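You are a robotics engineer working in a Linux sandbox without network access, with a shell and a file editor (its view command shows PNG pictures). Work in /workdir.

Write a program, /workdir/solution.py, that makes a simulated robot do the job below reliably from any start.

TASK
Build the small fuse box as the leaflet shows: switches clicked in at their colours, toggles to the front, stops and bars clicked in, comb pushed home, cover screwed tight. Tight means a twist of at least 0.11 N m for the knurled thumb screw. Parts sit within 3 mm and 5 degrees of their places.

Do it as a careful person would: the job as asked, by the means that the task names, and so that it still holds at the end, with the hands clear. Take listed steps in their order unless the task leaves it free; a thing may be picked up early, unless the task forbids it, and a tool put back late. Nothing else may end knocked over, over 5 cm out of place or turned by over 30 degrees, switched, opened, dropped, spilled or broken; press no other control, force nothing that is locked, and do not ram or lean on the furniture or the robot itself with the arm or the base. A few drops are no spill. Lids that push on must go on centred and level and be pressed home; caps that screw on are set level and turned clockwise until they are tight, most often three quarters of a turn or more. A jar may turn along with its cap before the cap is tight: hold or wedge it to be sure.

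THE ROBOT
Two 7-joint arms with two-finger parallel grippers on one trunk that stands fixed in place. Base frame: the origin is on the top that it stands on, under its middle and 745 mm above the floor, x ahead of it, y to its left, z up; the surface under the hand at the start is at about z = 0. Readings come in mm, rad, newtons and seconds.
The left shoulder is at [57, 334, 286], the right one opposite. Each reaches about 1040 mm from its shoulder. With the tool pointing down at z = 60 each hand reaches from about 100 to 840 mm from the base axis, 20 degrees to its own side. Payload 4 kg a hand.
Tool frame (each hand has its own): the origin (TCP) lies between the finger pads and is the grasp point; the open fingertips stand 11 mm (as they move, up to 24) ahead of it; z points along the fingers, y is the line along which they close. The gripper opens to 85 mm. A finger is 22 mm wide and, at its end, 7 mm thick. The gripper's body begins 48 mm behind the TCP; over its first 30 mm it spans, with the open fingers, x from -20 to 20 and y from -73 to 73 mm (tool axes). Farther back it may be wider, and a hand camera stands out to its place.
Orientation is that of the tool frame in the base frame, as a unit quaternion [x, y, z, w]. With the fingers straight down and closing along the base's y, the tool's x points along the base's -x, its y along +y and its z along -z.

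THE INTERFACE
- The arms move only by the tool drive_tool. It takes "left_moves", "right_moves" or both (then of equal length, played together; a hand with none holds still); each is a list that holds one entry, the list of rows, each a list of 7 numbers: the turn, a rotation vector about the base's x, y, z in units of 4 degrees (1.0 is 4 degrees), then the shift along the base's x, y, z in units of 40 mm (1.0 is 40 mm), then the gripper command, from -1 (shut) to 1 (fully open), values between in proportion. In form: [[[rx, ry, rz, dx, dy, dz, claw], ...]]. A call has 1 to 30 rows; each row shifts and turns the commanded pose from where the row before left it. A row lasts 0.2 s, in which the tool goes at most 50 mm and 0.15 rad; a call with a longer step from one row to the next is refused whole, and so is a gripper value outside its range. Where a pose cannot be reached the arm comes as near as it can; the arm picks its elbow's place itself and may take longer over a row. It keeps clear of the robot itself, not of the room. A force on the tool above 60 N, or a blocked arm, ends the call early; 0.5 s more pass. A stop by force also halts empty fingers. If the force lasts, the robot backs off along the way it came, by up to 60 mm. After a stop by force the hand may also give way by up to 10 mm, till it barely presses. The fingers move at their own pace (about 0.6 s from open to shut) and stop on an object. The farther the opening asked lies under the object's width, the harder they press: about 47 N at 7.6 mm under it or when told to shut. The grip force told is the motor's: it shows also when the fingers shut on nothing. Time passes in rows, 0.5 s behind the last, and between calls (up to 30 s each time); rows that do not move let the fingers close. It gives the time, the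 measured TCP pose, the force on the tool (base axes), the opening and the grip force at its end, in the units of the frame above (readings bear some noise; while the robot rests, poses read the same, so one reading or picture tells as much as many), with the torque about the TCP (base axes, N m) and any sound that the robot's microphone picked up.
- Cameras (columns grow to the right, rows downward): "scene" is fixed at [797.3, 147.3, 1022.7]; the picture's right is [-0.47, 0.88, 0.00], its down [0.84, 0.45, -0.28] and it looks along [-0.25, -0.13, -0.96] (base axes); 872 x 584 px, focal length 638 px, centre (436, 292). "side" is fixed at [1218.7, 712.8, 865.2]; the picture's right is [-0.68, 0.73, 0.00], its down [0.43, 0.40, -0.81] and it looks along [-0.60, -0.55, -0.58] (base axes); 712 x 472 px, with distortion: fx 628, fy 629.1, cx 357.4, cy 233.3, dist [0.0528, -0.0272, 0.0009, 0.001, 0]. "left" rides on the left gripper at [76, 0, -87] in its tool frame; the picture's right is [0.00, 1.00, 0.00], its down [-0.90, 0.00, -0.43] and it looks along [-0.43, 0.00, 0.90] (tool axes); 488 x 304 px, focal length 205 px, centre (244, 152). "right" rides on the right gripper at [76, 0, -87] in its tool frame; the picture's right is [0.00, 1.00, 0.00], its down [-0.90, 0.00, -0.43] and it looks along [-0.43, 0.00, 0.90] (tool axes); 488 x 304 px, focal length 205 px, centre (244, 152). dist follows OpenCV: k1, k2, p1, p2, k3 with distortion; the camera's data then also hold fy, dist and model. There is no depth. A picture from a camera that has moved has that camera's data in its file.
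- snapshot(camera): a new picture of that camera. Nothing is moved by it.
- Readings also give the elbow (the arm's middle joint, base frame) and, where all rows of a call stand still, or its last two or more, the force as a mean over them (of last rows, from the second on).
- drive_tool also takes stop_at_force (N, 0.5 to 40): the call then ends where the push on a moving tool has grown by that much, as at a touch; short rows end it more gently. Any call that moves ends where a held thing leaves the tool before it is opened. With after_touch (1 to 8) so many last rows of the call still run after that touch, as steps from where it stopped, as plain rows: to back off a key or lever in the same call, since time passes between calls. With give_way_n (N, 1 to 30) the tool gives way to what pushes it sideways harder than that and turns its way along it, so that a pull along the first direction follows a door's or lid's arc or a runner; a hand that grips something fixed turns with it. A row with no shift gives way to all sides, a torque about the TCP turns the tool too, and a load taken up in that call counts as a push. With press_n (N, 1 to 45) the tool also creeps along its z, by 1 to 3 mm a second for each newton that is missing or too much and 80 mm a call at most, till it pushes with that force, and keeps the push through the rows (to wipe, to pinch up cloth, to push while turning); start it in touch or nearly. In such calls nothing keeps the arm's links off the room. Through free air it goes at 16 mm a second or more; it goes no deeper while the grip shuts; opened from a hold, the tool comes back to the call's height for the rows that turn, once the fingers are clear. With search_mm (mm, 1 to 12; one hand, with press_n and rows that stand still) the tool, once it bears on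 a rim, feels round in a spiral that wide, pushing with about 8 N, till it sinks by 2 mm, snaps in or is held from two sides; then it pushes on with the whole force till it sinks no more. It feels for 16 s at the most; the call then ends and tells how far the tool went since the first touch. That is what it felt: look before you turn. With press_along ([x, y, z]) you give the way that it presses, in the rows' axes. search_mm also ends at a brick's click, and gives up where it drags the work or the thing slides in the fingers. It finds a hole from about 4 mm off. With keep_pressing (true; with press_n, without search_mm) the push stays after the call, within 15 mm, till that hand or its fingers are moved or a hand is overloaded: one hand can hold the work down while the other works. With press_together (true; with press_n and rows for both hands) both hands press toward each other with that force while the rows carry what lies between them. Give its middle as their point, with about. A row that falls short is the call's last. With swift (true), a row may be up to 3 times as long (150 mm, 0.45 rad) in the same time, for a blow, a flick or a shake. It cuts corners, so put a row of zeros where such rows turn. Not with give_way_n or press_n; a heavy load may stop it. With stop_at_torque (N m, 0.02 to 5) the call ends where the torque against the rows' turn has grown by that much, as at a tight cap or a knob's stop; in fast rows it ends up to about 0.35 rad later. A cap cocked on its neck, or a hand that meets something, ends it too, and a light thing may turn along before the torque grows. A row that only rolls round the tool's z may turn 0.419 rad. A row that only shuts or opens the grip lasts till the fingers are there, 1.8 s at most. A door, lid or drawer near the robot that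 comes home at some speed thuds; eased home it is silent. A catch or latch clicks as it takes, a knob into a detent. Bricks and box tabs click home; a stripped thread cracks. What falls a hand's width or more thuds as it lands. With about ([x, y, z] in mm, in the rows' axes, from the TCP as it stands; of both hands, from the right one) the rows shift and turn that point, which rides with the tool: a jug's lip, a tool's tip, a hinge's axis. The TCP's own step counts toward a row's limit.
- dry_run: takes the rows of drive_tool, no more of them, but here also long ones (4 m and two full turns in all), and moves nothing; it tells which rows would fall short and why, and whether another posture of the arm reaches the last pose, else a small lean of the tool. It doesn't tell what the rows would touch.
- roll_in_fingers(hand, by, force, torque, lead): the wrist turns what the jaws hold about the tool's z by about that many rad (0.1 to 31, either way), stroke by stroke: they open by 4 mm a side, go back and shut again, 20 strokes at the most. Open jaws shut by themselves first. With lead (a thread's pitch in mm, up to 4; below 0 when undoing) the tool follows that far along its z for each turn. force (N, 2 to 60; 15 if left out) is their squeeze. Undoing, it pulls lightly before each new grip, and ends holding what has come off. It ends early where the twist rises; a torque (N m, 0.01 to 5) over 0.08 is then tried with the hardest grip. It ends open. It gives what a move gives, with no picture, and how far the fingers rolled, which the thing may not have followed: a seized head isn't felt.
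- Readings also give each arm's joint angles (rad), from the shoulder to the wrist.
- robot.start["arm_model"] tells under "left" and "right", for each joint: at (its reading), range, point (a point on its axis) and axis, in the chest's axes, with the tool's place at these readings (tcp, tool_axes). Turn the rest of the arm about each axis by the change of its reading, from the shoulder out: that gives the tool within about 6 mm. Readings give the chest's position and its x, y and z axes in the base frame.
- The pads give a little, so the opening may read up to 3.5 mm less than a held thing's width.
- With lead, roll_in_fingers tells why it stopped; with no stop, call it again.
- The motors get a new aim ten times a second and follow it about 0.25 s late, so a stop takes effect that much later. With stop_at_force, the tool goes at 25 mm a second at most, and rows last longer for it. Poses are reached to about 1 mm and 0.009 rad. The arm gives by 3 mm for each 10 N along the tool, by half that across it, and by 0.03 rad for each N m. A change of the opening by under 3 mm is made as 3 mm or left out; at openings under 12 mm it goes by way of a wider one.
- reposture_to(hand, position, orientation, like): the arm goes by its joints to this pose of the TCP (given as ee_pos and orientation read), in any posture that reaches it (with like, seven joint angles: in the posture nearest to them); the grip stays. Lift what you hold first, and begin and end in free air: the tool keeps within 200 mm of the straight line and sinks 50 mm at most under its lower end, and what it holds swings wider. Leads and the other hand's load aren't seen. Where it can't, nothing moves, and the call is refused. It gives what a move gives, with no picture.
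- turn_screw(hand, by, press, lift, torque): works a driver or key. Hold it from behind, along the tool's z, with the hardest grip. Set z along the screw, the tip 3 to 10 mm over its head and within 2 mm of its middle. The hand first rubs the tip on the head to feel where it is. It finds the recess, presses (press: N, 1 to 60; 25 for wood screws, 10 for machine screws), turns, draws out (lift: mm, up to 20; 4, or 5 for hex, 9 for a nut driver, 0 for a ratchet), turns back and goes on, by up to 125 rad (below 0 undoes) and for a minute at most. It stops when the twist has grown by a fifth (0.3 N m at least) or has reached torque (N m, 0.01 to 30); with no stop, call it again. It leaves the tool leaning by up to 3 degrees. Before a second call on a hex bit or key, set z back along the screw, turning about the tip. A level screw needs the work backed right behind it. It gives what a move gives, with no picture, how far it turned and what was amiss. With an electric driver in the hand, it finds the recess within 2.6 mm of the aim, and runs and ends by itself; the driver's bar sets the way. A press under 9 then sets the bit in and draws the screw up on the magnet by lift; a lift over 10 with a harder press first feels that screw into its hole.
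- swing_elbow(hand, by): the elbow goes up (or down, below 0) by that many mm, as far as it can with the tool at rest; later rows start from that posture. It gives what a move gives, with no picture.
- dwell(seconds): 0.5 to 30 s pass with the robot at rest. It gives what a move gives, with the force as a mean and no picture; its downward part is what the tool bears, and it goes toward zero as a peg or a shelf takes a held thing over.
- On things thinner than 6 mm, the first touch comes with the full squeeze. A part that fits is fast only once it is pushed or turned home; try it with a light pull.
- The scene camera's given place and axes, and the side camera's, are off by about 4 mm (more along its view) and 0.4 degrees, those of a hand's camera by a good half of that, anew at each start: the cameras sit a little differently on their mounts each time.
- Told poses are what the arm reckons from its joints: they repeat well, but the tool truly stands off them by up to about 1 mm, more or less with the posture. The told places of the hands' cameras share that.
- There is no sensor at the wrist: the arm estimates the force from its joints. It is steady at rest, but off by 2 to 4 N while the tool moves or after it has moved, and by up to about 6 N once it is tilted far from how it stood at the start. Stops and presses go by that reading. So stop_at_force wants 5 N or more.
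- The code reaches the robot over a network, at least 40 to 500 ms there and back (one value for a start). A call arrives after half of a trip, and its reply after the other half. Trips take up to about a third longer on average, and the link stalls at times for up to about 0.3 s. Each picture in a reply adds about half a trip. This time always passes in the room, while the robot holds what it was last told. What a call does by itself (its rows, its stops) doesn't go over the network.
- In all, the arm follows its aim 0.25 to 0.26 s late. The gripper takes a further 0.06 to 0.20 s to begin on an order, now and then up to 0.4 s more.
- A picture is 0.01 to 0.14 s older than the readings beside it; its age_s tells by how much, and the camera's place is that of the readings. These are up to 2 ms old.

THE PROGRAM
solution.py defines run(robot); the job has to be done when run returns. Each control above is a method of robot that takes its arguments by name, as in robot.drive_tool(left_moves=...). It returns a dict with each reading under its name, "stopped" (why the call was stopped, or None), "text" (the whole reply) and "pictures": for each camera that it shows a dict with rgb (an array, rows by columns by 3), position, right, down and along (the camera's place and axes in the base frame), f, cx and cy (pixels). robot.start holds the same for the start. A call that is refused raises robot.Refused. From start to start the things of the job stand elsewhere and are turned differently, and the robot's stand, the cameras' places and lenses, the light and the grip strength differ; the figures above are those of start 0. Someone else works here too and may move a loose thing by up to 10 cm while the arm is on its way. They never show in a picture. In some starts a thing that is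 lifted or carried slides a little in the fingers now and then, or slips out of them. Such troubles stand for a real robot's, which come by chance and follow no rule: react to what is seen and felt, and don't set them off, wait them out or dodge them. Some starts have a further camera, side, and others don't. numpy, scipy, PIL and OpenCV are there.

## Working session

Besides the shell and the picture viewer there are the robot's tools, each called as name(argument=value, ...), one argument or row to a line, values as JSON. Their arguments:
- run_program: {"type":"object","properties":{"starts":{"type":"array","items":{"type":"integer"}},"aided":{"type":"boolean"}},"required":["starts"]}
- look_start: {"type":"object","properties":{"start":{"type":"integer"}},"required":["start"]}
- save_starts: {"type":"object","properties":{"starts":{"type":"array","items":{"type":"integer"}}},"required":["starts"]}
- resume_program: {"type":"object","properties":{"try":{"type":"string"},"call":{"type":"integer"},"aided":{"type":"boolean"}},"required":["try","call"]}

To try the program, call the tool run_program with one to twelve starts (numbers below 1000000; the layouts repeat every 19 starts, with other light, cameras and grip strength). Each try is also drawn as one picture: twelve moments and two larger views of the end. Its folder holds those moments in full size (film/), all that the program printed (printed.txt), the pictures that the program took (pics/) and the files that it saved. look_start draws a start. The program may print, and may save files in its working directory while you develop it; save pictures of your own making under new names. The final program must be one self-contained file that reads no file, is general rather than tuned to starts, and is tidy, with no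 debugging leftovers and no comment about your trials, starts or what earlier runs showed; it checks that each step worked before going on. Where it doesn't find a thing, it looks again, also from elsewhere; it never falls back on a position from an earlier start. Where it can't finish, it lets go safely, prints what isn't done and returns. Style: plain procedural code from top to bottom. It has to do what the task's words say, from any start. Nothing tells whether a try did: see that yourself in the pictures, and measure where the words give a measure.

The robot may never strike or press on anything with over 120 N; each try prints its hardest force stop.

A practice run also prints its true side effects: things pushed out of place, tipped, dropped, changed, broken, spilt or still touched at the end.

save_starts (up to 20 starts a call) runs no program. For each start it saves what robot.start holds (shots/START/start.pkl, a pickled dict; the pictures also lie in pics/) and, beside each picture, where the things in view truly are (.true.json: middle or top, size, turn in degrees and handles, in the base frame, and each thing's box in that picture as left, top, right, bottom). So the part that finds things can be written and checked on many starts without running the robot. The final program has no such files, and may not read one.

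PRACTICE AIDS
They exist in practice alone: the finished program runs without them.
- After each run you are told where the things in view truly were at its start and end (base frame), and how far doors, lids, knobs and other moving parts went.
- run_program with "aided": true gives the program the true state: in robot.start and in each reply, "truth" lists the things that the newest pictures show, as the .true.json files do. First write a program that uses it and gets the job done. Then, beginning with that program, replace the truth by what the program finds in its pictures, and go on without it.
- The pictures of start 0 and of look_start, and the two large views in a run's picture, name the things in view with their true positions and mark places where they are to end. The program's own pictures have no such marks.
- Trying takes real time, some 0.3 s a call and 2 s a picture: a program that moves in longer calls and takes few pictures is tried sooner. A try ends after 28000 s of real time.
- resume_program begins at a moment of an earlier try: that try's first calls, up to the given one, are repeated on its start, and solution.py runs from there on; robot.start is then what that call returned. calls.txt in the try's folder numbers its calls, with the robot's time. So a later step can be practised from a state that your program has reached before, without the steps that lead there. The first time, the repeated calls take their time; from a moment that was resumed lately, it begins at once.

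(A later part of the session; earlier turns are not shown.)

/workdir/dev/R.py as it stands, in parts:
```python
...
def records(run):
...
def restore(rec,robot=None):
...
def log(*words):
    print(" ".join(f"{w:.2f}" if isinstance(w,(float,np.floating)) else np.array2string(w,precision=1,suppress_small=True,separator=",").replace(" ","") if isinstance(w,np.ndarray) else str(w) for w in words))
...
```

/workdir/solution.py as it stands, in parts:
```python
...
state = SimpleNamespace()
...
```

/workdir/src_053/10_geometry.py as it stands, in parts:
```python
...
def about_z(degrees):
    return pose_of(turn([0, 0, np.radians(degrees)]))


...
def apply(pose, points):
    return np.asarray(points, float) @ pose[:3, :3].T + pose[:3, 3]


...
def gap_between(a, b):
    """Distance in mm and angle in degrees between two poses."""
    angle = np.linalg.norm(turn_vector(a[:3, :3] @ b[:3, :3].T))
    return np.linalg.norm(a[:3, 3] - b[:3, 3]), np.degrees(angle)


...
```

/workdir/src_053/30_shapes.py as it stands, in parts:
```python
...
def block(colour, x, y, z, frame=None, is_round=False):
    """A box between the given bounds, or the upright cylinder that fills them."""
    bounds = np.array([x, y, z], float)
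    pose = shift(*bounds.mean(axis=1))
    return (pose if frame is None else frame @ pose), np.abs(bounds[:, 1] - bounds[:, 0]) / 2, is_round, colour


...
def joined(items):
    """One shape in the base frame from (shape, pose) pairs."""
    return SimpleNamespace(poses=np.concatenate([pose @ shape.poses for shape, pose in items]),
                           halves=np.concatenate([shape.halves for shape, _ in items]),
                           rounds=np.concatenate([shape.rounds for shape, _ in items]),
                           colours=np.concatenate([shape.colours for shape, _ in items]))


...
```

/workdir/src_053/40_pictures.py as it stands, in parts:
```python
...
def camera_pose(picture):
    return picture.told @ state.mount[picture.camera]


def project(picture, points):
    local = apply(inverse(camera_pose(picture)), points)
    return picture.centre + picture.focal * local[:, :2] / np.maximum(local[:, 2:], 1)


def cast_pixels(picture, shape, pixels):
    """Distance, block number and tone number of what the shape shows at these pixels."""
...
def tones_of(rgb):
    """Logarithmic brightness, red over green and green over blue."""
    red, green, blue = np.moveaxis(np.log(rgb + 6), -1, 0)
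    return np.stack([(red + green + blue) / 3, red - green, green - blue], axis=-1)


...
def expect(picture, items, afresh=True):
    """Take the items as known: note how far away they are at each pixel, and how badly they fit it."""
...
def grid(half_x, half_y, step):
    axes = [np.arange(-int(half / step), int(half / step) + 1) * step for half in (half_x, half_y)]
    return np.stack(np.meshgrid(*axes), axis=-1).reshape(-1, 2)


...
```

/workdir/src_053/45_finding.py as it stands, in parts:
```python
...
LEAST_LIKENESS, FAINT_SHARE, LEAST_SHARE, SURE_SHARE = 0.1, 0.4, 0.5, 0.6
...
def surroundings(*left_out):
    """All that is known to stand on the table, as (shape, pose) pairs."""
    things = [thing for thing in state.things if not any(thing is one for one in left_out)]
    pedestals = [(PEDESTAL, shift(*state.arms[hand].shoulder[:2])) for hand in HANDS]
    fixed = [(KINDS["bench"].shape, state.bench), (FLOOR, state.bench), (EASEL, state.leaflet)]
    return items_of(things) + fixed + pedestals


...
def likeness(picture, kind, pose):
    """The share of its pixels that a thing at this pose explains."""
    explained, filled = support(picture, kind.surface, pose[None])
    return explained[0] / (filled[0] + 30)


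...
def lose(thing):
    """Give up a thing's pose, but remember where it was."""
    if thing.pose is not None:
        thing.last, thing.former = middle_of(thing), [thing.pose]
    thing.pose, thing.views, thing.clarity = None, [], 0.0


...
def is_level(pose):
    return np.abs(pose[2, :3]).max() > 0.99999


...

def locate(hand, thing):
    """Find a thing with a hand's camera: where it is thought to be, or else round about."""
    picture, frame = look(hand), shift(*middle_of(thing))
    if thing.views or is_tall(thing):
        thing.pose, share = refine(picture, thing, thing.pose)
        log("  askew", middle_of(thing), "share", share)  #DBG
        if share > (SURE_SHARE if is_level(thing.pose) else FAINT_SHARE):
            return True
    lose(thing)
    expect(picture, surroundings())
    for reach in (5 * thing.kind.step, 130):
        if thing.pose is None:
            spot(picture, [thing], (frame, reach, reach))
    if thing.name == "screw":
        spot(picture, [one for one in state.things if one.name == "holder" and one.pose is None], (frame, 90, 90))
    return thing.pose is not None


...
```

View /workdir/runs/054_start144/film.png

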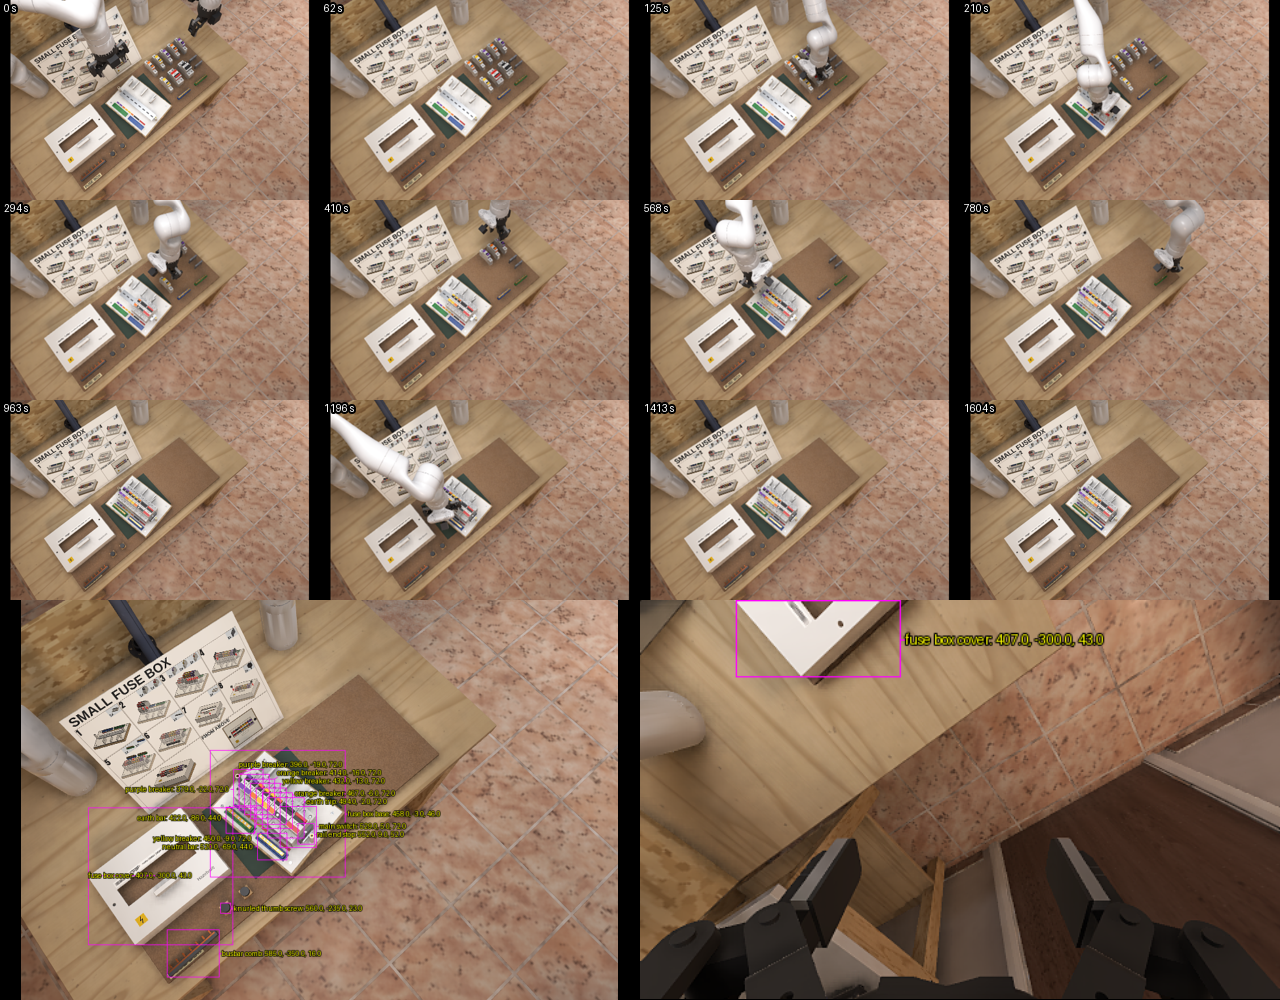

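View /workdir/runs/054_start141/film.png

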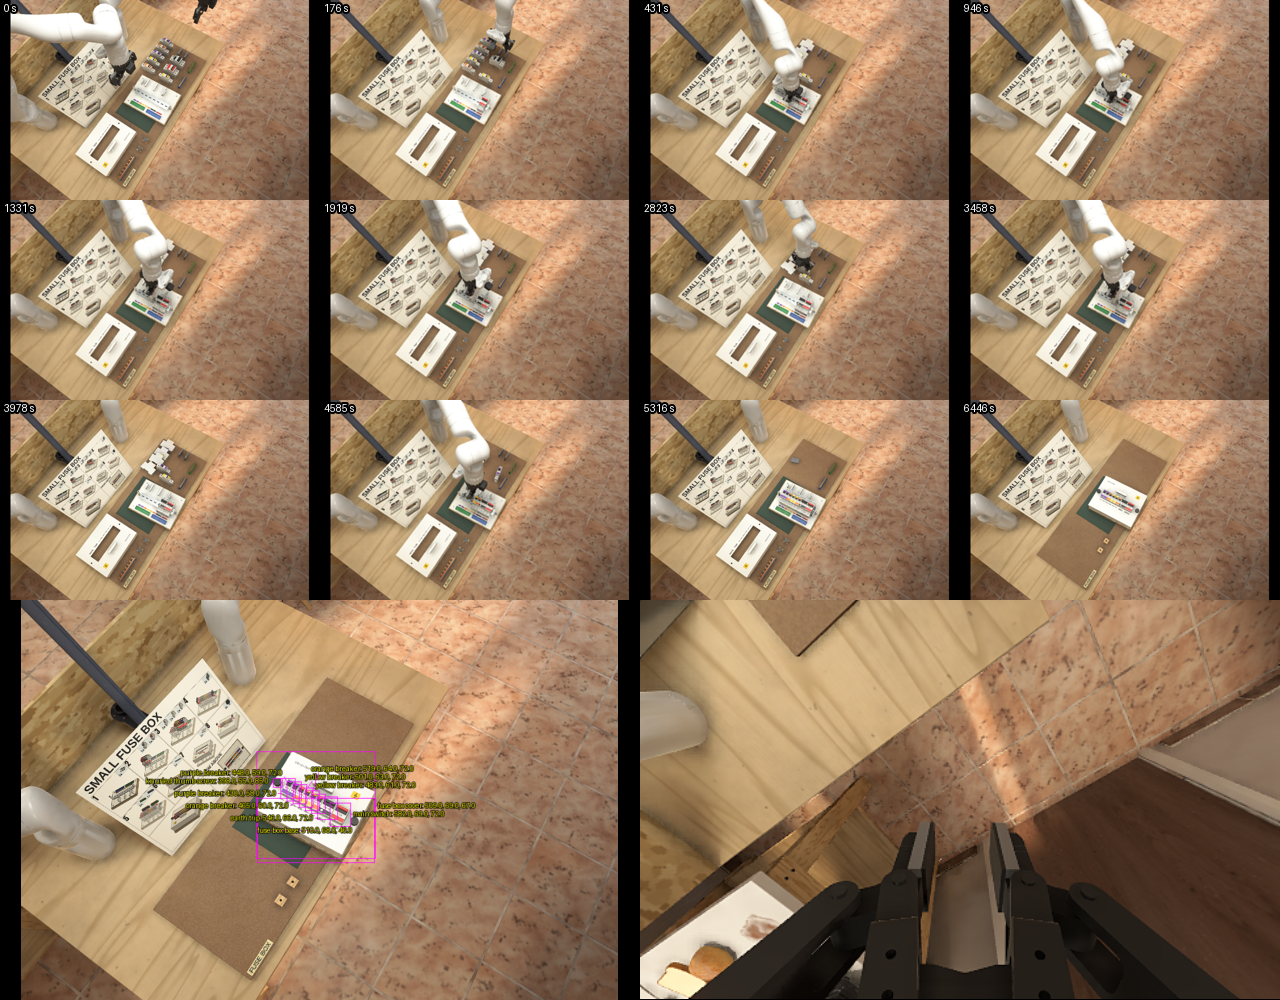

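```bash
cd /workdir; grep -n "mask\|MASK" src/*.py | cut -c1-190; sed -n 1,135p src/40_pictures.py; python - <<'E'
import cv2,numpy as np
d='runs/054_start144/pics/'
ims=[cv2.imread(d+n+'_right.png') for n in ('544','550','559','564','568','575')]
cv2.imwrite('pics/v.png',np.vstack([np.hstack(ims[:3]),np.hstack(ims[3:])]))
E
ls runs/054_start141/pics | grep png | sort -n | sed -n '1,110p' | tr '\n' ' '
```

```text
src/05_colours.py:3:# What is masked isn't looked at; a backdrop may have any colour.
src/05_colours.py:22:    "mask": (-0.8, -0.12, -0.15, 0.5, 0.08, 0.08),
src/05_colours.py:28:MAT, TABLE, MASK, BACKDROP = map(COLOURS.index, ("mat", "table", "mask", "backdrop"))
src/35_parts.py:99:            block("mask", (-414, -320), (-154, -133), (3, 4.2)),
src/35_parts.py:149:        blocks.append(disc("mask", 0, 0, 70, (-50, np.linalg.norm(way) + 30), frame))
src/40_pictures.py:15:        picture.hand = [(shape_of(gripper_blocks(opening(camera), "mask")), tool(camera))]
src/40_pictures.py:75:    known[colours == MASK], known[colours == BACKDROP], ground = 0, 15, colours <= TABLE
src/40_pictures.py:182:    keep = (first != second) & (sides != MASK).all(axis=0)
# ---------------------------------------------------------------- pictures

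TOPPLED = 0.4  # how much a guess counts that isn't upright
TALL = 100.0  # nothing stands higher than this unless it was set on end


def picture_of(data, camera):
    """A picture with its camera's pose as told, and the parts of the robot that stand in its way."""
    axes = Rotation.from_matrix(np.c_[data["right"], data["down"], data["along"]]).as_matrix()
    rgb = np.asarray(data["rgb"], np.float32)
    picture = SimpleNamespace(camera=camera, told=pose_of(axes, data["position"]), focal=data["f"],
                              centre=np.array([data["cx"], data["cy"]]), size=np.array(rgb.shape[1::-1]),
                              rgb=cv2.GaussianBlur(rgb, (0, 0), 0.6), hand=[], misfit=None)
    if camera in HANDS:
        picture.hand = [(shape_of(gripper_blocks(opening(camera), "mask")), tool(camera))]
    else:
        picture.hand = [(shape_of(arm_blocks(hand)), np.eye(4)) for hand in HANDS]
    return picture


def look(camera):
    data = command("snapshot", camera=camera)["pictures"][camera]
    dump(camera, data)  #DBG
    return picture_of(data, camera)


def camera_pose(picture):
    return picture.told @ state.mount[picture.camera]


def project(picture, points):
    local = apply(inverse(camera_pose(picture)), points)
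    return picture.centre + picture.focal * local[:, :2] / np.maximum(local[:, 2:], 1)


def cast_pixels(picture, shape, pixels):
    """Distance, block number and tone number of what the shape shows at these pixels."""
    pose = camera_pose(picture)
    rays = unit(np.c_[(pixels - picture.centre) / picture.focal, np.ones(len(pixels))]) @ pose[:3, :3].T
    parts = [cast(shape, pose[:3, 3], part) for part in np.array_split(rays, len(rays) // 5000 + 1)]
    distance, blocks, normals = [np.concatenate(column) for column in zip(*parts)]
    return distance, blocks, np.where(blocks < 0, TABLE, shape.colours[blocks] + len(COLOURS) * (normals[:, 2] < 0.5))


def tones_of(rgb):
    """Logarithmic brightness, red over green and green over blue."""
    red, green, blue = np.moveaxis(np.log(rgb + 6), -1, 0)
    return np.stack([(red + green + blue) / 3, red - green, green - blue], axis=-1)


def balance(picture, mat_tones):
    """Work out how badly each tone fits each pixel (0 to 100), given how the mat looks in this picture.

    A colour channel that is overexposed is taken to be as bright as it would be on something white.
    """
    white = np.float32(np.exp(np.cumsum([0, *-(mat_tones + PALETTE["white"][:3])[1:]])))
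    rgb = np.where(picture.rgb > 250, (picture.rgb / white).max(axis=2, keepdims=True) * white, picture.rgb)
    tones = (tones_of(rgb) - np.float32(mat_tones)).reshape(-1, 3).T.copy()
    misses = ((((tones - row[:3, None]) / row[3:, None]) ** 2).sum(axis=0) for row in TONES)
    picture.misfit = np.array([np.int8(100 * miss / (miss + 7)) for miss in misses])
    state.mat_tones[picture.camera] = mat_tones


def expect(picture, items, afresh=True):
    """Take the items as known: note how far away they are at each pixel, and how badly they fit it."""
    rows, columns = np.mgrid[1:picture.size[1]:2, 1:picture.size[0]:2]
    distance, _, tones = [image.reshape(rows.shape).repeat(2, axis=0).repeat(2, axis=1).ravel() for image in
                          cast_pixels(picture, joined(items + picture.hand), np.c_[columns.ravel(), rows.ravel()])]
    if picture.misfit is None:
        bare, usual = tones_of(picture.rgb.reshape(-1, 3)[tones == MAT][::7]), state.mat_tones.get(picture.camera)
        if usual is not None:
            bare = bare[(np.abs(bare - usual) < [0.6, 0.1, 0.1]).all(axis=1)]
        balance(picture, np.median(bare, axis=0) if len(bare) > 200 or usual is None else usual)
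    known, colours = picture.misfit[tones, np.arange(len(tones))].clip(0, 70), tones % len(COLOURS)
    known[colours == MASK], known[colours == BACKDROP], ground = 0, 15, colours <= TABLE
    known[ground] = np.minimum(known, picture.misfit[:TABLE + 1].min(axis=0) + 15)[ground]
    if not afresh:
        known, distance = np.where(distance < picture.distance, known, picture.known), \
            np.minimum(distance, picture.distance)
    picture.known, picture.distance = known, np.float32(distance)


def support(picture, surface, poses, every=1):
    """For each pose: how many more pixels are explained with a thing there, and how many it fills."""
    places, normals, areas, colours = [column[::every] for column in vars(surface).values()]
    places, normals = np.float32(np.c_[places, np.ones(len(places))].T), np.float32(normals.T)
    (width, height), (middle_x, middle_y) = picture.size.tolist(), picture.centre.tolist()
    explained, filled = [], []
    for part in np.array_split(poses, len(poses) * len(areas) // 50000 + 1):
        local = np.float32(inverse(camera_pose(picture))[:3] @ part)
        x, y, z = [np.ascontiguousarray(local[:, axis]) @ places for axis in range(3)]
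        eyes = -np.einsum("nij,ni->nj", local[:, :, :3], local[:, :, 3])
        facing = np.maximum(eyes @ normals - (places[:3] * normals).sum(axis=0), 0)
        scale = np.float32(picture.focal) / np.maximum(z, 20)
        column, row = np.int32(x * scale + middle_x), np.int32(y * scale + middle_y)
        seen = (column > 0) & (column < width) & (row > 0) & (row < height)
        pixel = (row * width + column) * seen
        seen &= x * x + y * y + z * z < (picture.distance.take(pixel) + 1.5) ** 2
        tones = colours + len(COLOURS) * (np.float32(part[:, 2, :3]) @ normals < 0.5)
        gain = picture.known.take(pixel) - picture.misfit.take(tones * (width * height) + pixel)
        weight = facing * seen * (scale * scale * scale) * np.float32(areas * every / picture.focal)
        explained.append((weight * gain).sum(axis=1) / 100)
        filled.append(weight.sum(axis=1))
    return np.concatenate(explained), np.concatenate(filled)


def merit(pictures, kind, poses, every=1):
    """What a thing explains at each pose, counting more where it stands upright and explains most of what it fills."""
    explained, filled = np.sum([support(picture, kind.surface, poses, every) for picture in pictures], axis=0)
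    upright = (poses[:, 2, 2] > 0.9) | (len(pictures) > 1)
    return explained * (explained / (filled + 30)) ** 2 * np.where(upright, 1, TOPPLED)


def moved_about(poses, offsets, angles):
    """Every pose turned about its own upright by each angle and shifted by each offset."""
    turns = np.array([about_z(angle)[:3, :3] for angle in angles])
    result = np.tile(np.float32(poses)[:, None, None], (1, len(angles), len(offsets), 1, 1))
    result[..., :3, :3] = turns[None, :, None] @ result[..., :3, :3]
    result[..., :offsets.shape[1], 3] += offsets
    return result.reshape(-1, 4, 4)


def grid(half_x, half_y, step):
    axes = [np.arange(-int(half / step), int(half / step) + 1) * step for half in (half_x, half_y)]
    return np.stack(np.meshgrid(*axes), axis=-1).reshape(-1, 2)


def polish(picture, kind, pose):
    """The best pose near this one on the same ground, with its merit."""
    for part in (1, 0.5, 0.5, 0.5, 0.25, 0.25, 0.12):
        step = kind.step * part
        poses = moved_about([pose @ shift(*kind.middle)], grid(step, step, step), np.array([0, -8, 8]) * part)
        poses = poses @ shift(*-kind.middle)
        merits = merit([picture], kind, poses)
        pose = poses[merits.argmax()]
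000_left.png 000_right.png 000_scene.png 000_side.png 004_scene.png 008_right.png 014_right.png 019_right.png 030_left.png 034_left.png 040_left.png 046_left.png 051_left.png 057_left.png 063_left.png 069_left.png 083_left.png 089_left.png 094_left.png 099_left.png 105_left.png 109_left.png 123_left.png 128_left.png 135_left.png 145_scene.png 151_left.png 158_left.png 163_left.png 169_left.png 175_left.png 181_left.png 189_left.png 203_left.png 210_left.png 215_left.png 221_left.png 226_left.png 245_left.png 248_left.png 268_left.png 273_left.png 301_left.png 307_left.png 313_left.png 318_left.png 323_left.png 342_left.png 347_left.png 367_left.png 372_left.png 401_left.png 407_left.png 414_left.png 417_left.png 423_left.png 441_left.png 446_left.png 463_left.png 467_left.png 496_scene.png 499_left.png 505_left.png 518_scene.png 523_left.png 529_left.png 536_left.png 540_left.png 545_left.png 563_left.png 568_left.png 587_left.png 592_left.png 617_left.png 623_left.png 630_left.png 635_left.png 640_left.png 660_left.png 665_left.png 682_left.png 686_left.png 712_left.png 717_left.png 730_scene.png 733_left.png 738_left.png 744_left.png 756_left.png 763_left.png 775_scene.png 778_left.png 784_left.png 791_left.png 794_left.png 799_left.png 819_left.png 824_left.png 842_left.png 847_left.png 876_scene.png 881_left.png 885_left.png 890_left.png 895_left.png 900_left.png 917_left.png 922_left.png 942_left.png 947_left.png 
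```

View /workdir/pics/v.png

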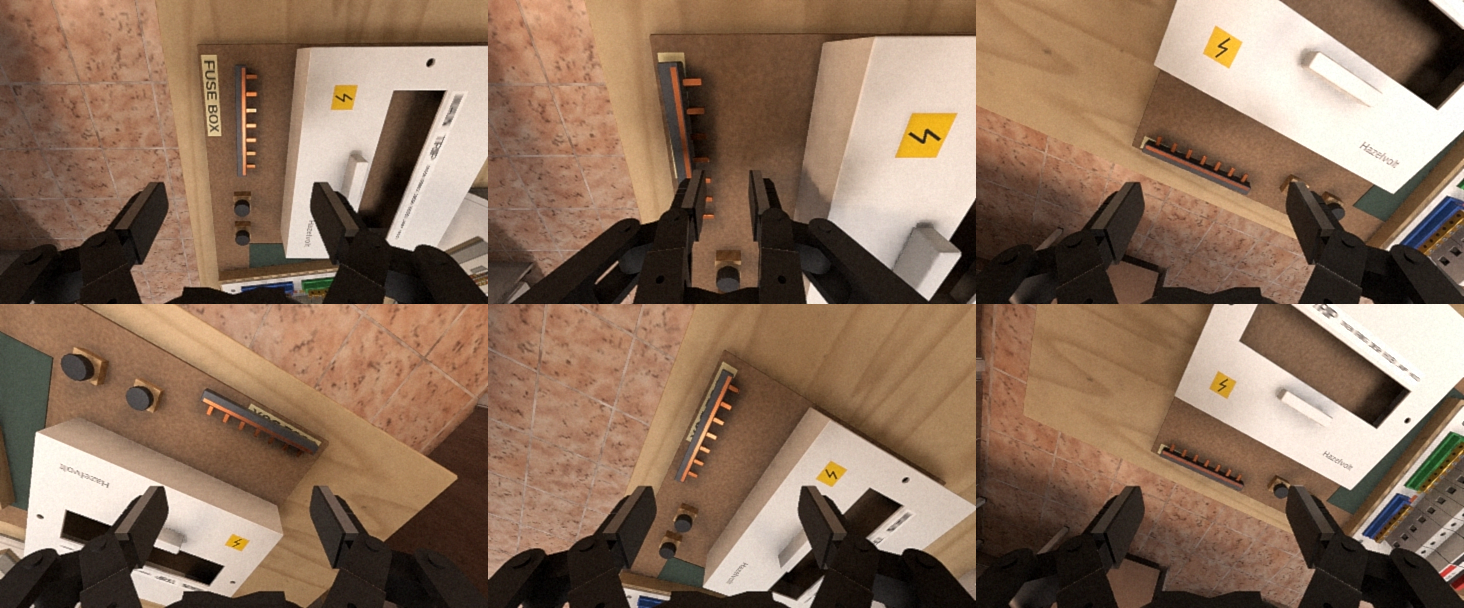

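```bash
cd /workdir; cat src/05_colours.py; sed -n 160,243p src/40_pictures.py; python - <<'E'
import cv2,numpy as np
d='runs/054_start141/pics/'
ims=[]
for n in ('135','151','163','175','181','189','203','210','215','221','226','245'):
    im=cv2.imread(d+n+'_left.png'); cv2.putText(im,n,(5,20),0,0.7,(0,255,0),2); ims.append(im)
cv2.imwrite('pics/v.png',np.vstack([np.hstack(ims[i:i+3]) for i in range(0,12,3)]))
E
cat runs/054_start141/pics/226_left.json | head -c 700; grep -v "drive_tool$\|snapshot$\|reposture_to$" runs/054_start141/calls.txt | head
```

```text
# Colours of top faces, as logarithms relative to the mat: brightness, red over green, green over blue;
# then how much each of the three varies. Side faces are darker and paler.
# What is masked isn't looked at; a backdrop may have any colour.
PALETTE = {
    "mat": (0.0, 0.0, 0.0, 0.28, 0.04, 0.045),
    "pad": (-0.35, -0.43, -0.16, 0.28, 0.06, 0.04),
    "table": (0.45, -0.055, 0.02, 0.22, 0.04, 0.05),
    "white": (0.91, -0.2, -0.21, 0.25, 0.05, 0.05),
    "grey": (0.68, -0.19, -0.2, 0.27, 0.05, 0.05),
    "steel": (0.7, -0.22, -0.24, 0.35, 0.045, 0.045),
    "slate": (0.04, -0.19, -0.22, 0.27, 0.06, 0.06),
    "dark": (-0.3, -0.18, -0.22, 0.35, 0.06, 0.06),
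    "red": (0.1, 0.75, -0.17, 0.3, 0.3, 0.07),
    "orange": (0.33, 0.33, 0.35, 0.3, 0.12, 0.28),
    "yellow": (0.48, -0.02, 0.8, 0.25, 0.06, 0.38),
    "purple": (0.25, 0.1, -0.78, 0.27, 0.11, 0.2),
    "blue": (0.05, -0.5, -0.72, 0.33, 0.15, 0.15),
    "green": (-0.02, -0.8, 0.25, 0.33, 0.22, 0.14),
    "brass": (0.3, -0.06, 0.2, 0.5, 0.1, 0.28),
    "copper": (0.25, 0.22, 0.13, 0.5, 0.11, 0.15),
    "wood": (0.35, -0.04, 0.04, 0.33, 0.06, 0.08),
    "mask": (-0.8, -0.12, -0.15, 0.5, 0.08, 0.08),
    "backdrop": (0.5, -0.12, -0.12, 0.5, 0.08, 0.08),
}
COLOURS = list(PALETTE)
TONES = np.float32(list(PALETTE.values()))
TONES = np.float32([*TONES, *(TONES * [1, 0.8, 0.8, 1.1, 1, 1] - [0.48, 0, 0, 0, 0, 0])])
MAT, TABLE, MASK, BACKDROP = map(COLOURS.index, ("mat", "table", "mask", "backdrop"))
    found = []
    while len(poses) and len(found) < count:
        found.append(polish(picture, kind, poses[0]))
        poses = poses[~alike(poses, poses[0], kind)]
    return max(found, key=lambda pair: pair[0], default=(0.0, None))


def visible_edges(picture, shape, pose, others):
    """Edge points of a shape that the picture should show: places, pixels, directions across them, tone steps."""
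    scene, eye = joined([(shape, pose)] + others + picture.hand), camera_pose(picture)[:3, 3]
    spacing = max(2.5 * np.linalg.norm(pose[:3, 3] - eye) / picture.focal, shape.halves.max() / 30)
    places, directions, blocks = edge_points(joined([(shape, pose)]), eye, spacing)
    pixels = project(picture, places)
    inside = ((pixels > 5) & (pixels < picture.size - 5)).all(axis=1)
    places, directions, blocks, pixels = places[inside], directions[inside], blocks[inside], pixels[inside]
    across = unit(project(picture, places + 0.1 * directions) - pixels) @ [[0, 1], [-1, 0]]
    near = [cast_pixels(picture, scene, pixels + side * across) for side in (-0.05, 0.05)]
    keep = np.abs(np.minimum(near[0][0], near[1][0]) - np.linalg.norm(places - eye, axis=1)) < 0.6
    keep &= (near[0][1] == blocks) | (near[1][1] == blocks)
    places, pixels, across = places[keep], pixels[keep], across[keep]
    first, second = [cast_pixels(picture, scene, pixels + side * across)[2] for side in (-1.2, 1.2)]
    sides = np.array([first, second]) % len(COLOURS)
    keep = (first != second) & (sides != MASK).all(axis=0)
    steps = (TONES[second] - TONES[first])[:, :3] * (sides != BACKDROP).all(axis=0)[:, None]
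    return places[keep], pixels[keep], across[keep], steps[keep]


def edge_offsets(picture, pixels, across, expected, reach):
    """How far across each expected edge the picture shows one, and how clearly (0 to 1)."""
    steps = np.arange(-reach - 1, reach + 1.01, 0.5)
    lines = pixels[:, None] + steps[:, None] * across[:, None] - 0.5
    along = (across @ [[0, 1], [-1, 0]])[:, None]
    profile = sum(cv2.remap(picture.rgb, np.float32(lines + aside * along), None, cv2.INTER_CUBIC,
                            borderMode=cv2.BORDER_REPLICATE) for aside in (-1, 0, 1)).clip(0) / 3
    slope = np.linalg.norm(profile[:, 2:] - profile[:, :-2], axis=2)
    tones = tones_of(profile)
    change = (tones[:, 2:] - tones[:, :-2]) * [1, 2, 2]
    agreement = (unit(change) * unit(expected * [1, 2, 2])[:, None]).sum(axis=2)
    clarity = np.clip(np.linalg.norm(change, axis=2) / 0.2 - 0.15, 0, 1) * np.clip(0.5 + 0.7 * agreement, 0, 1)
    clarity = clarity[:, 1:-1] * (slope[:, 1:-1] >= slope[:, 2:]) * (slope[:, 1:-1] > slope[:, :-2])
    best = (clarity * np.exp(-(steps[2:-2] / reach) ** 2)).argmax(axis=1)
    rows = np.arange(len(best))
    before, peak, after = [slope[rows, best + k] for k in range(3)]
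    between_steps = np.clip(0.25 * (before - after) / (before - 2 * peak + after - 1e-6), -0.25, 0.25)
    return steps[best + 2] + between_steps, clarity[rows, best]


def nudge(values):
    """A small shift (mm) and turn (degrees) as a pose."""
    return pose_of(turn(np.radians(values[3:])), values[:3])


def fit(pictures, shape, start, slack, others, mount_slack=None, reaches=(6, 4, 3, 2, 1.5, 1.5), pivot=np.eye(4)):
    """Fit a shape's edges to pictures of one camera; with mount_slack the camera's mount is fitted as well.

    The slack says how far the pose may shift and turn in the pivot's axes (given in the shape's frame).
    Gives the pose and the share of its edges that the pictures show.
    """
    camera, values = pictures[0].camera, np.zeros(12)
    mount, spreads = state.mount[camera], np.r_[slack, np.full(6, 1e-4) if mount_slack is None else mount_slack]
    pose, share = start, 0.0
    for reach in reaches:
        columns = []
        for picture in pictures:
            places, pixels, across, expected = visible_edges(picture, shape, pose, others)
            if len(places) < 8:
                continue
            changes = [frame @ nudge(sign * 0.01 * small) @ inverse(frame)
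                       for frame, sign in ((pose @ pivot, 1), (camera_pose(picture), -1)) for small in np.eye(6)]
            slopes = [((project(picture, apply(change, places)) - pixels) * across).sum(axis=1) / 0.01
                      for change in changes]
            columns.append((np.transpose(slopes), *edge_offsets(picture, pixels, across, expected, reach)))
        if not columns:
            return start, 0.0
        slopes, offsets, clarity = map(np.concatenate, zip(*columns))
        step = np.zeros(12)
        for _ in range(6):
            weights = clarity / (1 + ((offsets - slopes @ step) / (0.3 * reach)) ** 2) / reach ** 2
            step = np.linalg.solve(slopes.T @ (slopes * weights[:, None]) + np.diag(spreads ** -2.0),
                                   slopes.T @ (weights * offsets) - values / spreads ** 2)
        values += step
        pose, state.mount[camera] = start @ pivot @ nudge(values[:6]) @ inverse(pivot), mount @ nudge(values[6:])
        share = np.mean((clarity > 0.15) & (np.abs(offsets - slopes @ step) < 0.9))
    return pose, share
{"position": [396.6, 67.5, 203.1], "right": [-0.0484, 0.9988, 0.0026], "down": [0.904, 0.0428, 0.4255], "along": [0.4249, 0.023, -0.905], "f": 204.7, "cx": 244.0, "cy": 152.0, "age_s": 0.048}
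```

View /workdir/pics/v.png

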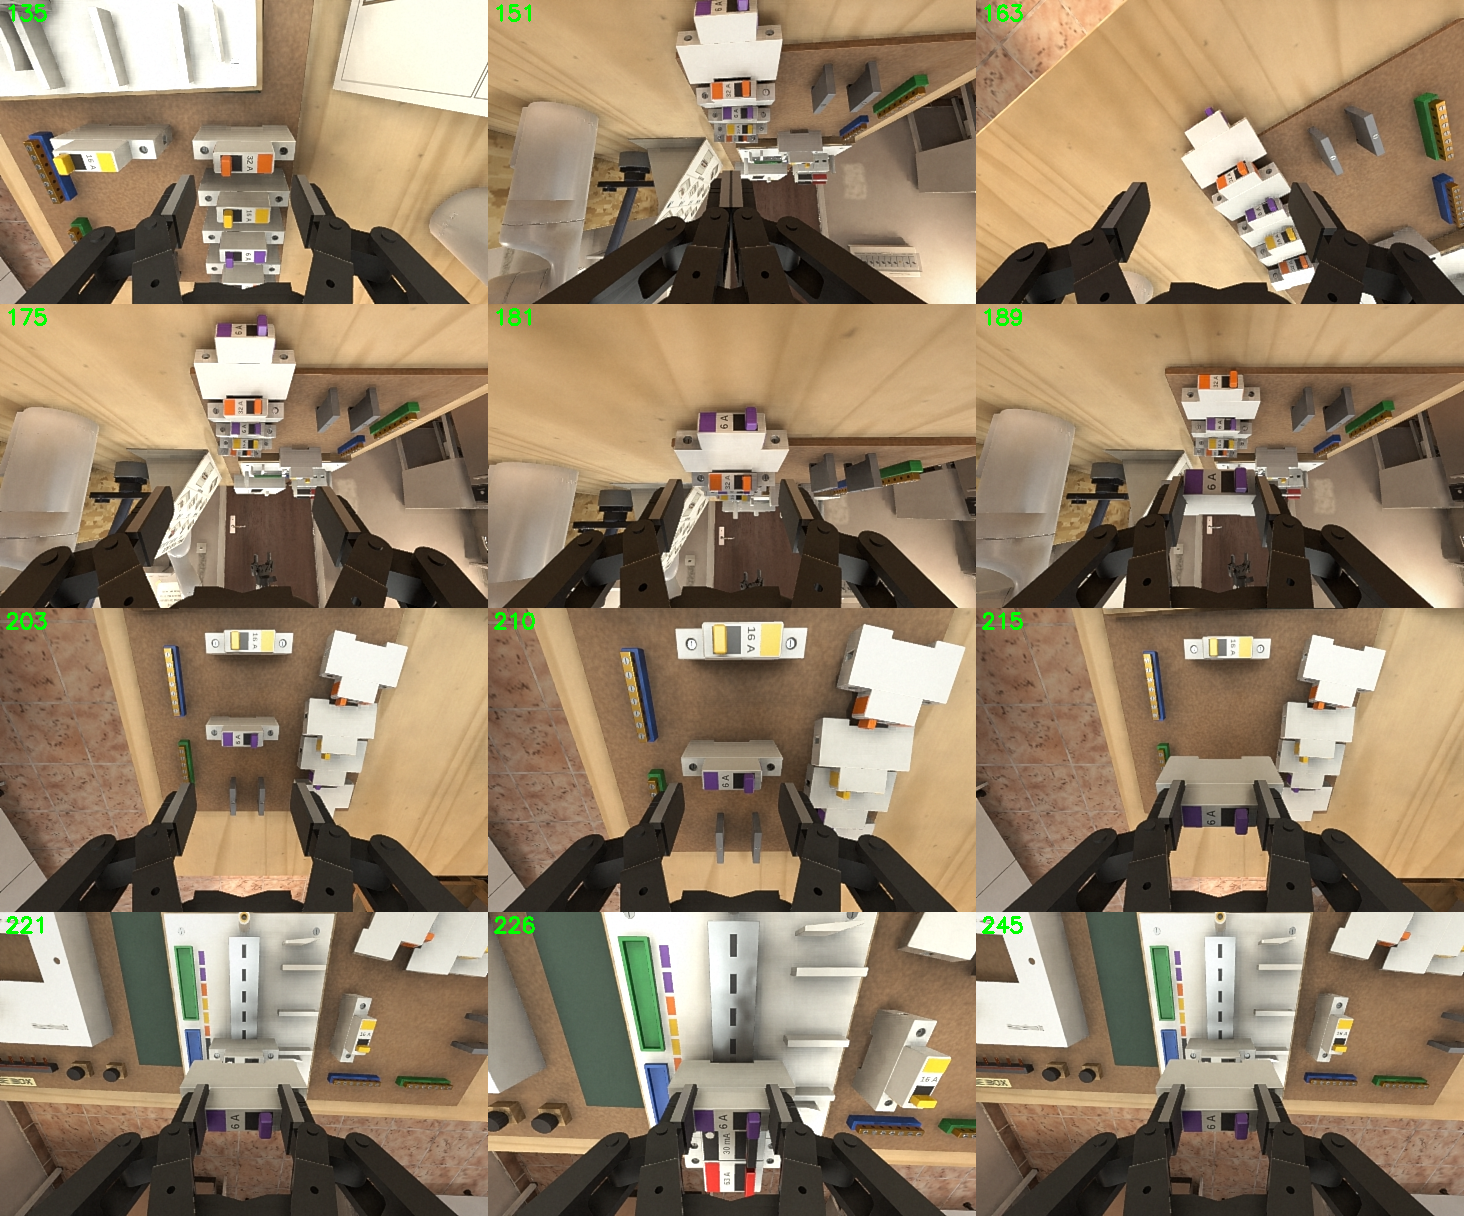

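```bash
cd /workdir; grep -n "def switch_blocks" -A16 src/35_parts.py; grep -n "SWITCH_ROW *[,=]" -A2 src/35_parts.py | head; cat dev/t58.py; cd dev; cat > t74.py <<'E'
from R import *
import L; L.log=lambda *a:None
for run in ['052_start1064','052_start1034','052_start1010','053_start126','053_start128','053_start130','053_start133','053_start135']:
    recs=records('/workdir/runs/'+run);n=0
    for r in recs[8:]:
        if r['camera']=='left' or n>2: continue
        p=restore(r)
        pts=apply(state.bench,np.c_[grid(44,8,0.7)+[-367,-143.5],np.full(len(grid(44,8,0.7)),4.2)])
        px=project(p,pts)
        if not((px>5)&(px<p.size-5)).all(): continue
        d,_,t=cast_pixels(p,joined(surroundings()+p.hand),px[::20])
        if (np.abs(d-np.linalg.norm(pts[::20]-camera_pose(p)[:3,3],axis=1))>3).mean()>0.05: continue
        expect(p,surroundings());px=px.astype(int)
        tn=tones_of(p.rgb[px[:,1],px[:,0]])-state.mat_tones[p.camera];o=np.argsort(tn[:,0]);k=len(o)
        print(run,r['camera'],*[tn[o[int(a*k):int(b*k)]].mean(0).round(2) for a,b in((0,.15),(.15,.35),(.35,.6),(.6,1))]);n+=1
E
python t74.py
```

```text
17:def switch_blocks(colour, width):
18-    side, top = span(0, width - 0.4), span(NOSE_TOP, 0.4)
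19-    blocks = [block("grey", side, (-42.5, 42.5), (NOTCH, SHOULDER)),
20-              block("grey", side, (-42.5, -18.2), (0, NOTCH + 1)),
21-              block("grey", side, (18.2, 42.5), (0, NOTCH + 1)),
22-              block("grey", side, (-22.5, 22.5), (SHOULDER - 1, NOSE_TOP)),
23-              block(colour, span(0, width - 2.6), (10.2, 21.1), top),
24-              block("dark", span(0, width - 4.6), (-16.9, -0.9), top),
25-              block(colour, span(0, width - 5), (-15.8, -9.4), (NOSE_TOP, 74)),
26-              block(colour, span(0, width - 2.6), span(-22.5, 0.4), (48.6, 64.7))]
27-    for x in np.arange(9 - width / 2, width / 2, 18):
28-        for end in (1, -1):
29-            blocks.append(disc("slate", x, 33.1 * end, 3.3, span(SHOULDER, 0.2)))
30-            blocks.append(block("dark", span(x, 9), span(42.5 * end, 0.2), (17.4, 23.5)))
31-    return blocks
32-
33-
12:SWITCH_ROW = [("red", 36), ("dark", 36), ("orange", 18), ("yellow", 18), ("yellow", 18), ("orange", 18),
13-              ("purple", 18), ("purple", 18)]
14-SWITCH_X = np.cumsum([width for _, width in SWITCH_ROW]) - [width / 2 for _, width in SWITCH_ROW] - 90
# first survey on saved starts: t58.py PART PARTS GAIN_R,G,B [starts]
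from S import *
LOG=[];L.log=lambda *a:LOG.append(a)
part,parts=int(sys.argv[1]),int(sys.argv[2]);gain=np.array(eval(sys.argv[3]));only=len(sys.argv)>4 and sys.argv[4]=='bench'
for s in ([int(a) for a in sys.argv[4+only:]] or SHOTS)[part::parts]:
    st=begin(s);d=dict(st['pictures']['scene']);d['rgb']=np.minimum(d['rgb']*gain,255).round();p=picture_of(d,'scene');LOG.clear();t0=time.process_time()
    state.bench=find_bench(p);found=LOG[0][-1]
    if state.bench is None: print(s,'NO BENCH',found,flush=True);continue
    e=gap_between(state.bench,BENCH[s%19]);out=[f'{s} found {found:.3f} off {e[0]:.0f} {e[1]:.1f}','BADBENCH'*int(e[0]>20 or e[1]>2)]
    if not only:
        state.leaflet=find_leaflet(p);out.append(f'leaf {LOG[-1][-1]:.2f}');spot_missing(p)
        left=[t for t in state.things if t.pose is not None and t.name!='holder']
        for t in truths(s):
            n=NAMES.get(t['name'])
            if not n: continue
            k=KINDS[n];px=project(p,apply(true_pose(t),k.outline[::5]));hid=np.mean(cast_pixels(p,joined(p.hand),px)[1]>=0);vis=np.mean(((px>0)&(px<p.size)).all(axis=1))
            c=[o for o in left if o.name==n and np.linalg.norm((middle_of(o)-t['centre'])[:2])<20]
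            if c:
                o=c[0];left=[x for x in left if x is not o];dy=(heading(o.pose[:3,0])-t['yaw']+k.period/2)%k.period-k.period/2
                if n!='screw' and hid<0.1 and ((o.pose[2,2]>.9)!=(t['tilt']<20) or (t['tilt']<20 and abs(dy)>12)): out.append(f'TURNED:{n}')
            elif hid<0.1 and vis>0.95: out.append(f'MISSED:{n}')
        for o in left:
            if o.name!='screw' and np.mean(cast_pixels(p,joined(p.hand),project(p,apply(o.pose,o.kind.outline[::5])))[1]>=0)<0.1: out.append(f'FALSE:{o.name}{middle_of(o)[:2].round()}')
    print(*out,f'{time.process_time()-t0:.0f}s',flush=True)
052_start1064 right [-0.39 -0.14  0.04] [ 0.07 -0.14  0.01] [ 0.48 -0.17 -0.02] [ 0.69 -0.17 -0.04]
052_start1064 right [-0.53 -0.14 -0.03] [ 0.12 -0.14 -0.02] [ 0.66 -0.17 -0.01] [ 0.83 -0.17 -0.02]
052_start1064 right [-0.29 -0.13  0.05] [ 0.15 -0.13  0.01] [ 0.57 -0.17 -0.03] [ 0.78 -0.17 -0.04]
052_start1034 right [ 0.01 -0.08  0.09] [ 0.25 -0.12  0.05] [ 0.45 -0.13  0.03] [ 0.64 -0.14  0.01]
052_start1034 right [-0.13 -0.13  0.06] [ 0.24 -0.11  0.02] [ 0.58 -0.15  0.  ] [ 0.79 -0.17 -0.01]
052_start1034 right [ 0.13 -0.11  0.07] [ 0.36 -0.13  0.04] [ 0.56 -0.14  0.01] [ 0.74 -0.15 -0.  ]
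052_start1010 scene [-0.28 -0.15  0.13] [ 0.   -0.13  0.06] [ 0.39 -0.17 -0.03] [ 0.57 -0.19 -0.04]
052_start1010 right [ 0.36 -0.13 -0.  ] [ 0.48 -0.14 -0.02] [ 0.59 -0.15 -0.04] [ 0.74 -0.18 -0.14]
052_start1010 right [-0.02 -0.11  0.05] [ 0.12 -0.14  0.03] [ 0.24 -0.14  0.01] [ 0.4  -0.15 -0.02]
053_start126 scene [-0.01 -0.12  0.03] [ 0.15 -0.15  0.02] [ 0.3  -0.17 -0.01] [ 0.5  -0.17 -0.04]
053_start128 right [-0.07 -0.1   0.13] [ 0.2  -0.11  0.07] [ 0.53 -0.14  0.01] [ 0.71 -0.17 -0.02]
053_start128 right [-0.34 -0.12  0.1 ] [ 0.19 -0.14  0.02] [ 0.64 -0.17 -0.02] [ 0.79 -0.19 -0.03]
053_start128 right [ 0.   -0.1   0.12] [ 0.25 -0.11  0.08] [ 0.51 -0.14  0.01] [ 0.68 -0.16 -0.02]
053_start130 right [-0.36 -0.07  0.14] [-0.17 -0.08  0.11] [ 0.09 -0.12  0.05] [ 0.38 -0.14  0.01]
053_start130 right [-0.4  -0.06  0.15] [-0.21 -0.07  0.12] [ 0.06 -0.11  0.06] [ 0.34 -0.14  0.02]
053_start130 right [-0.17 -0.13  0.05] [ 0.2  -0.13  0.06] [ 0.32 -0.12  0.03] [ 0.55 -0.16 -0.02]
053_start133 scene [ 0.06 -0.11  0.06] [ 0.23 -0.13  0.04] [ 0.4  -0.14  0.02] [ 0.61 -0.14 -0.01]
053_start133 scene [ 0.05 -0.12  0.06] [ 0.22 -0.13  0.04] [ 0.38 -0.14  0.01] [ 0.6  -0.14 -0.01]
053_start133 right [ 0.15 -0.11  0.08] [ 0.34 -0.13  0.05] [ 0.48 -0.14  0.03] [ 0.63 -0.15  0.01]
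053_start135 scene [-0.01 -0.12  0.05] [ 0.16 -0.15  0.03] [ 0.31 -0.15  0.01] [ 0.51 -0.16 -0.01]
053_start135 right [-0.08 -0.12  0.08] [ 0.07 -0.11  0.06] [ 0.2  -0.13  0.02] [ 0.46 -0.15 -0.02]
053_start135 right [-0.25 -0.12  0.13] [-0.07 -0.06  0.07] [ 0.19 -0.13  0.03] [ 0.59 -0.16 -0.02]
```

```bash
cd /workdir; python - <<'E'
def sub(path,a,b):
    s=open(path).read(); assert s.count(a)==1,(path,a,s.count(a)); open(path,'w').write(s.replace(a,b))
sub('src/05_colours.py','''    "mask": (''','''    "label": (0.45, -0.14, 0.02, 0.45, 0.05, 0.06),
    "mask": (''')
sub('src/35_parts.py','block("mask", (-414, -320)','block("label", (-414, -320)')
sub('src/45_finding.py','''def locate(hand, thing):''','''def has_its_colour(picture, thing):
    """Make sure of a switch's colour and front. Where it shows another colour, a switch of that one gets its pose."""
    if "switch" not in thing.name:
        return True
    expect(picture, surroundings(thing))
    rivals = [one for one in state.things
              if "switch" in one.name and one.name != thing.name and abs(one.kind.size - thing.kind.size).max() < 1]
    rivals.sort(key=lambda one: 0 if one.pose is None else gap_between(one.pose, thing.pose)[0])
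    options = [(one, pose) for one in (thing, *rivals) for pose in (thing.pose, thing.pose @ about_z(180))]
    scores = [likeness(picture, one.kind, pose) for one, pose in options]
    log("  colour", thing.name, "margin", scores[0] - max(scores[1:]), options[np.argmax(scores)][0].name)  #DBG
    owner, pose = options[np.argmax(scores) if max(scores) > scores[0] + 0.04 else 0]
    if owner is not thing:
        owner.views, owner.clarity = thing.views, thing.clarity
        lose(thing)
        thing.former = []
    owner.pose = pose
    return owner is thing


def locate(hand, thing):''')
sub('src/45_finding.py','''        if share > (SURE_SHARE if is_level(thing.pose) else FAINT_SHARE):
            return True
''','''        if share > (SURE_SHARE if is_level(thing.pose) else FAINT_SHARE):
            return has_its_colour(picture, thing)
''')
sub('src/45_finding.py','''(frame, 90, 90))
    return thing.pose is not None
''','''(frame, 90, 90))
    return thing.pose is not None and has_its_colour(picture, thing)
''')
E
python build.py; cd dev; cat > t75.py <<'E'
from R import *
import L
LOG=[];L.log=lambda *a:LOG.append(a)
for run in sys.argv[1:]:
    recs=records('/workdir/runs/'+run);out=[]
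    for r,n in zip(recs,recs[1:]):
        if r['camera']=='scene' or any(r['held']) or any(n['held']) or len(r['things'])!=len(n['things']) or len(r['built'])>7: continue
        for i,(a,b) in enumerate(zip(r['things'],n['things'])):
            if 'switch' in a['name'] and a['pose'] is not None and b['pose'] is not None and np.abs(a['pose']-b['pose']).max()>1e-6:
                p=restore(r);t=state.things[i];t.pose=b['pose'];LOG.clear();ok=has_its_colour(p,t)
                m=LOG[-1][3];out.append(f"{t.name[:3]}{'' if b['pose'][2,2]>.9 else '~'}:{m:.2f}"+('' if m>-0.04 else f"!!{r['call']}->{LOG[-1][4]}"))
    print(run,*out,flush=True)
E
export OMP_NUM_THREADS=1 OPENBLAS_NUM_THREADS=1
(timeout 200 python t75.py 052_start1064 052_start1034 052_start1010 052_start1060 052_start1061 052_start115 052_start1000 052_start1077 > a.out 2>&1 &); timeout 200 python t75.py 053_start133 053_start135 053_start136 053_start137 053_start130 052_start1059 052_start1062 052_start1063; sleep 5; cat a.out
```

```text
2281 lines
053_start133 red:0.10 dar:0.12 ora:0.09 yel:0.09 yel:0.07 ora:0.08 ora:0.08 pur:0.08 pur:0.07 pur:0.06
053_start135 red:0.15 dar~:0.03 dar~:0.03 dar:0.14 ora:0.08 yel:0.08 yel:0.08 ora:0.09 ora:0.08 pur:0.07 pur:0.06
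053_start136 red:0.11 dar:0.09 ora:0.08 yel:0.07 yel:0.07 ora:0.08 pur:0.06 pur:0.07 pur:0.06
053_start137 red:0.11 red:0.18 dar~:0.03 dar:0.09 ora:0.11 yel:0.08 yel~:0.01 yel~:0.00 yel:0.07 yel~:0.03 yel:0.04 ora:0.08 pur:0.07 pur:0.07
053_start130 red:0.11 dar:0.12 ora:0.09 yel:0.08 yel:0.07 ora:0.07 pur:0.08 pur:0.08
052_start1059 red:0.11 dar:0.13 ora:0.08 yel:0.08 yel:0.08 ora:0.09 pur:0.09 pur:0.09
052_start1062 red:0.09 dar:0.10 ora:0.08 yel:0.07 yel:0.08 ora:0.08 pur:0.07 pur:0.06
052_start1063 red:0.10 dar:0.13 ora:0.08 yel:0.09 yel:0.07 ora:0.10 pur:0.09 pur:0.07
052_start1064 red:0.08 dar:0.11 ora:-0.00 yel:0.02 yel:0.03 ora:0.04 pur:0.06 pur:0.06
052_start1034 red:0.12 dar:0.13 ora:0.08 yel:0.08 yel:0.07 ora:0.09 pur:0.08 pur:0.08
052_start1010 red:0.11 dar:0.12 ora:0.09 yel:0.09 yel:0.07 ora:0.08 pur:0.07 pur:0.07
052_start1060 red:0.11 dar:0.11 ora:0.10 yel:0.09 yel:0.07 yel:0.07 ora:0.08 pur:0.07 pur:0.07 pur:0.08
052_start1061 red:0.09 dar:0.12 ora:0.08 ora:0.09 yel:0.09 yel:0.07 ora:0.08 pur:0.08 pur:0.07
052_start115 red:0.10 dar:0.12 ora:0.08 yel:0.08 yel:0.08 ora:0.09 pur:0.07 pur:0.07
052_start1000 red:0.09 dar:0.12 ora:0.08 yel:0.08 yel:0.09 ora:0.07 pur:0.08 pur:0.07
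052_start1077 red:0.09 dar:0.12 ora:0.10 yel:0.09 yel:0.06 ora:0.08 pur:0.08 pur:0.08
```

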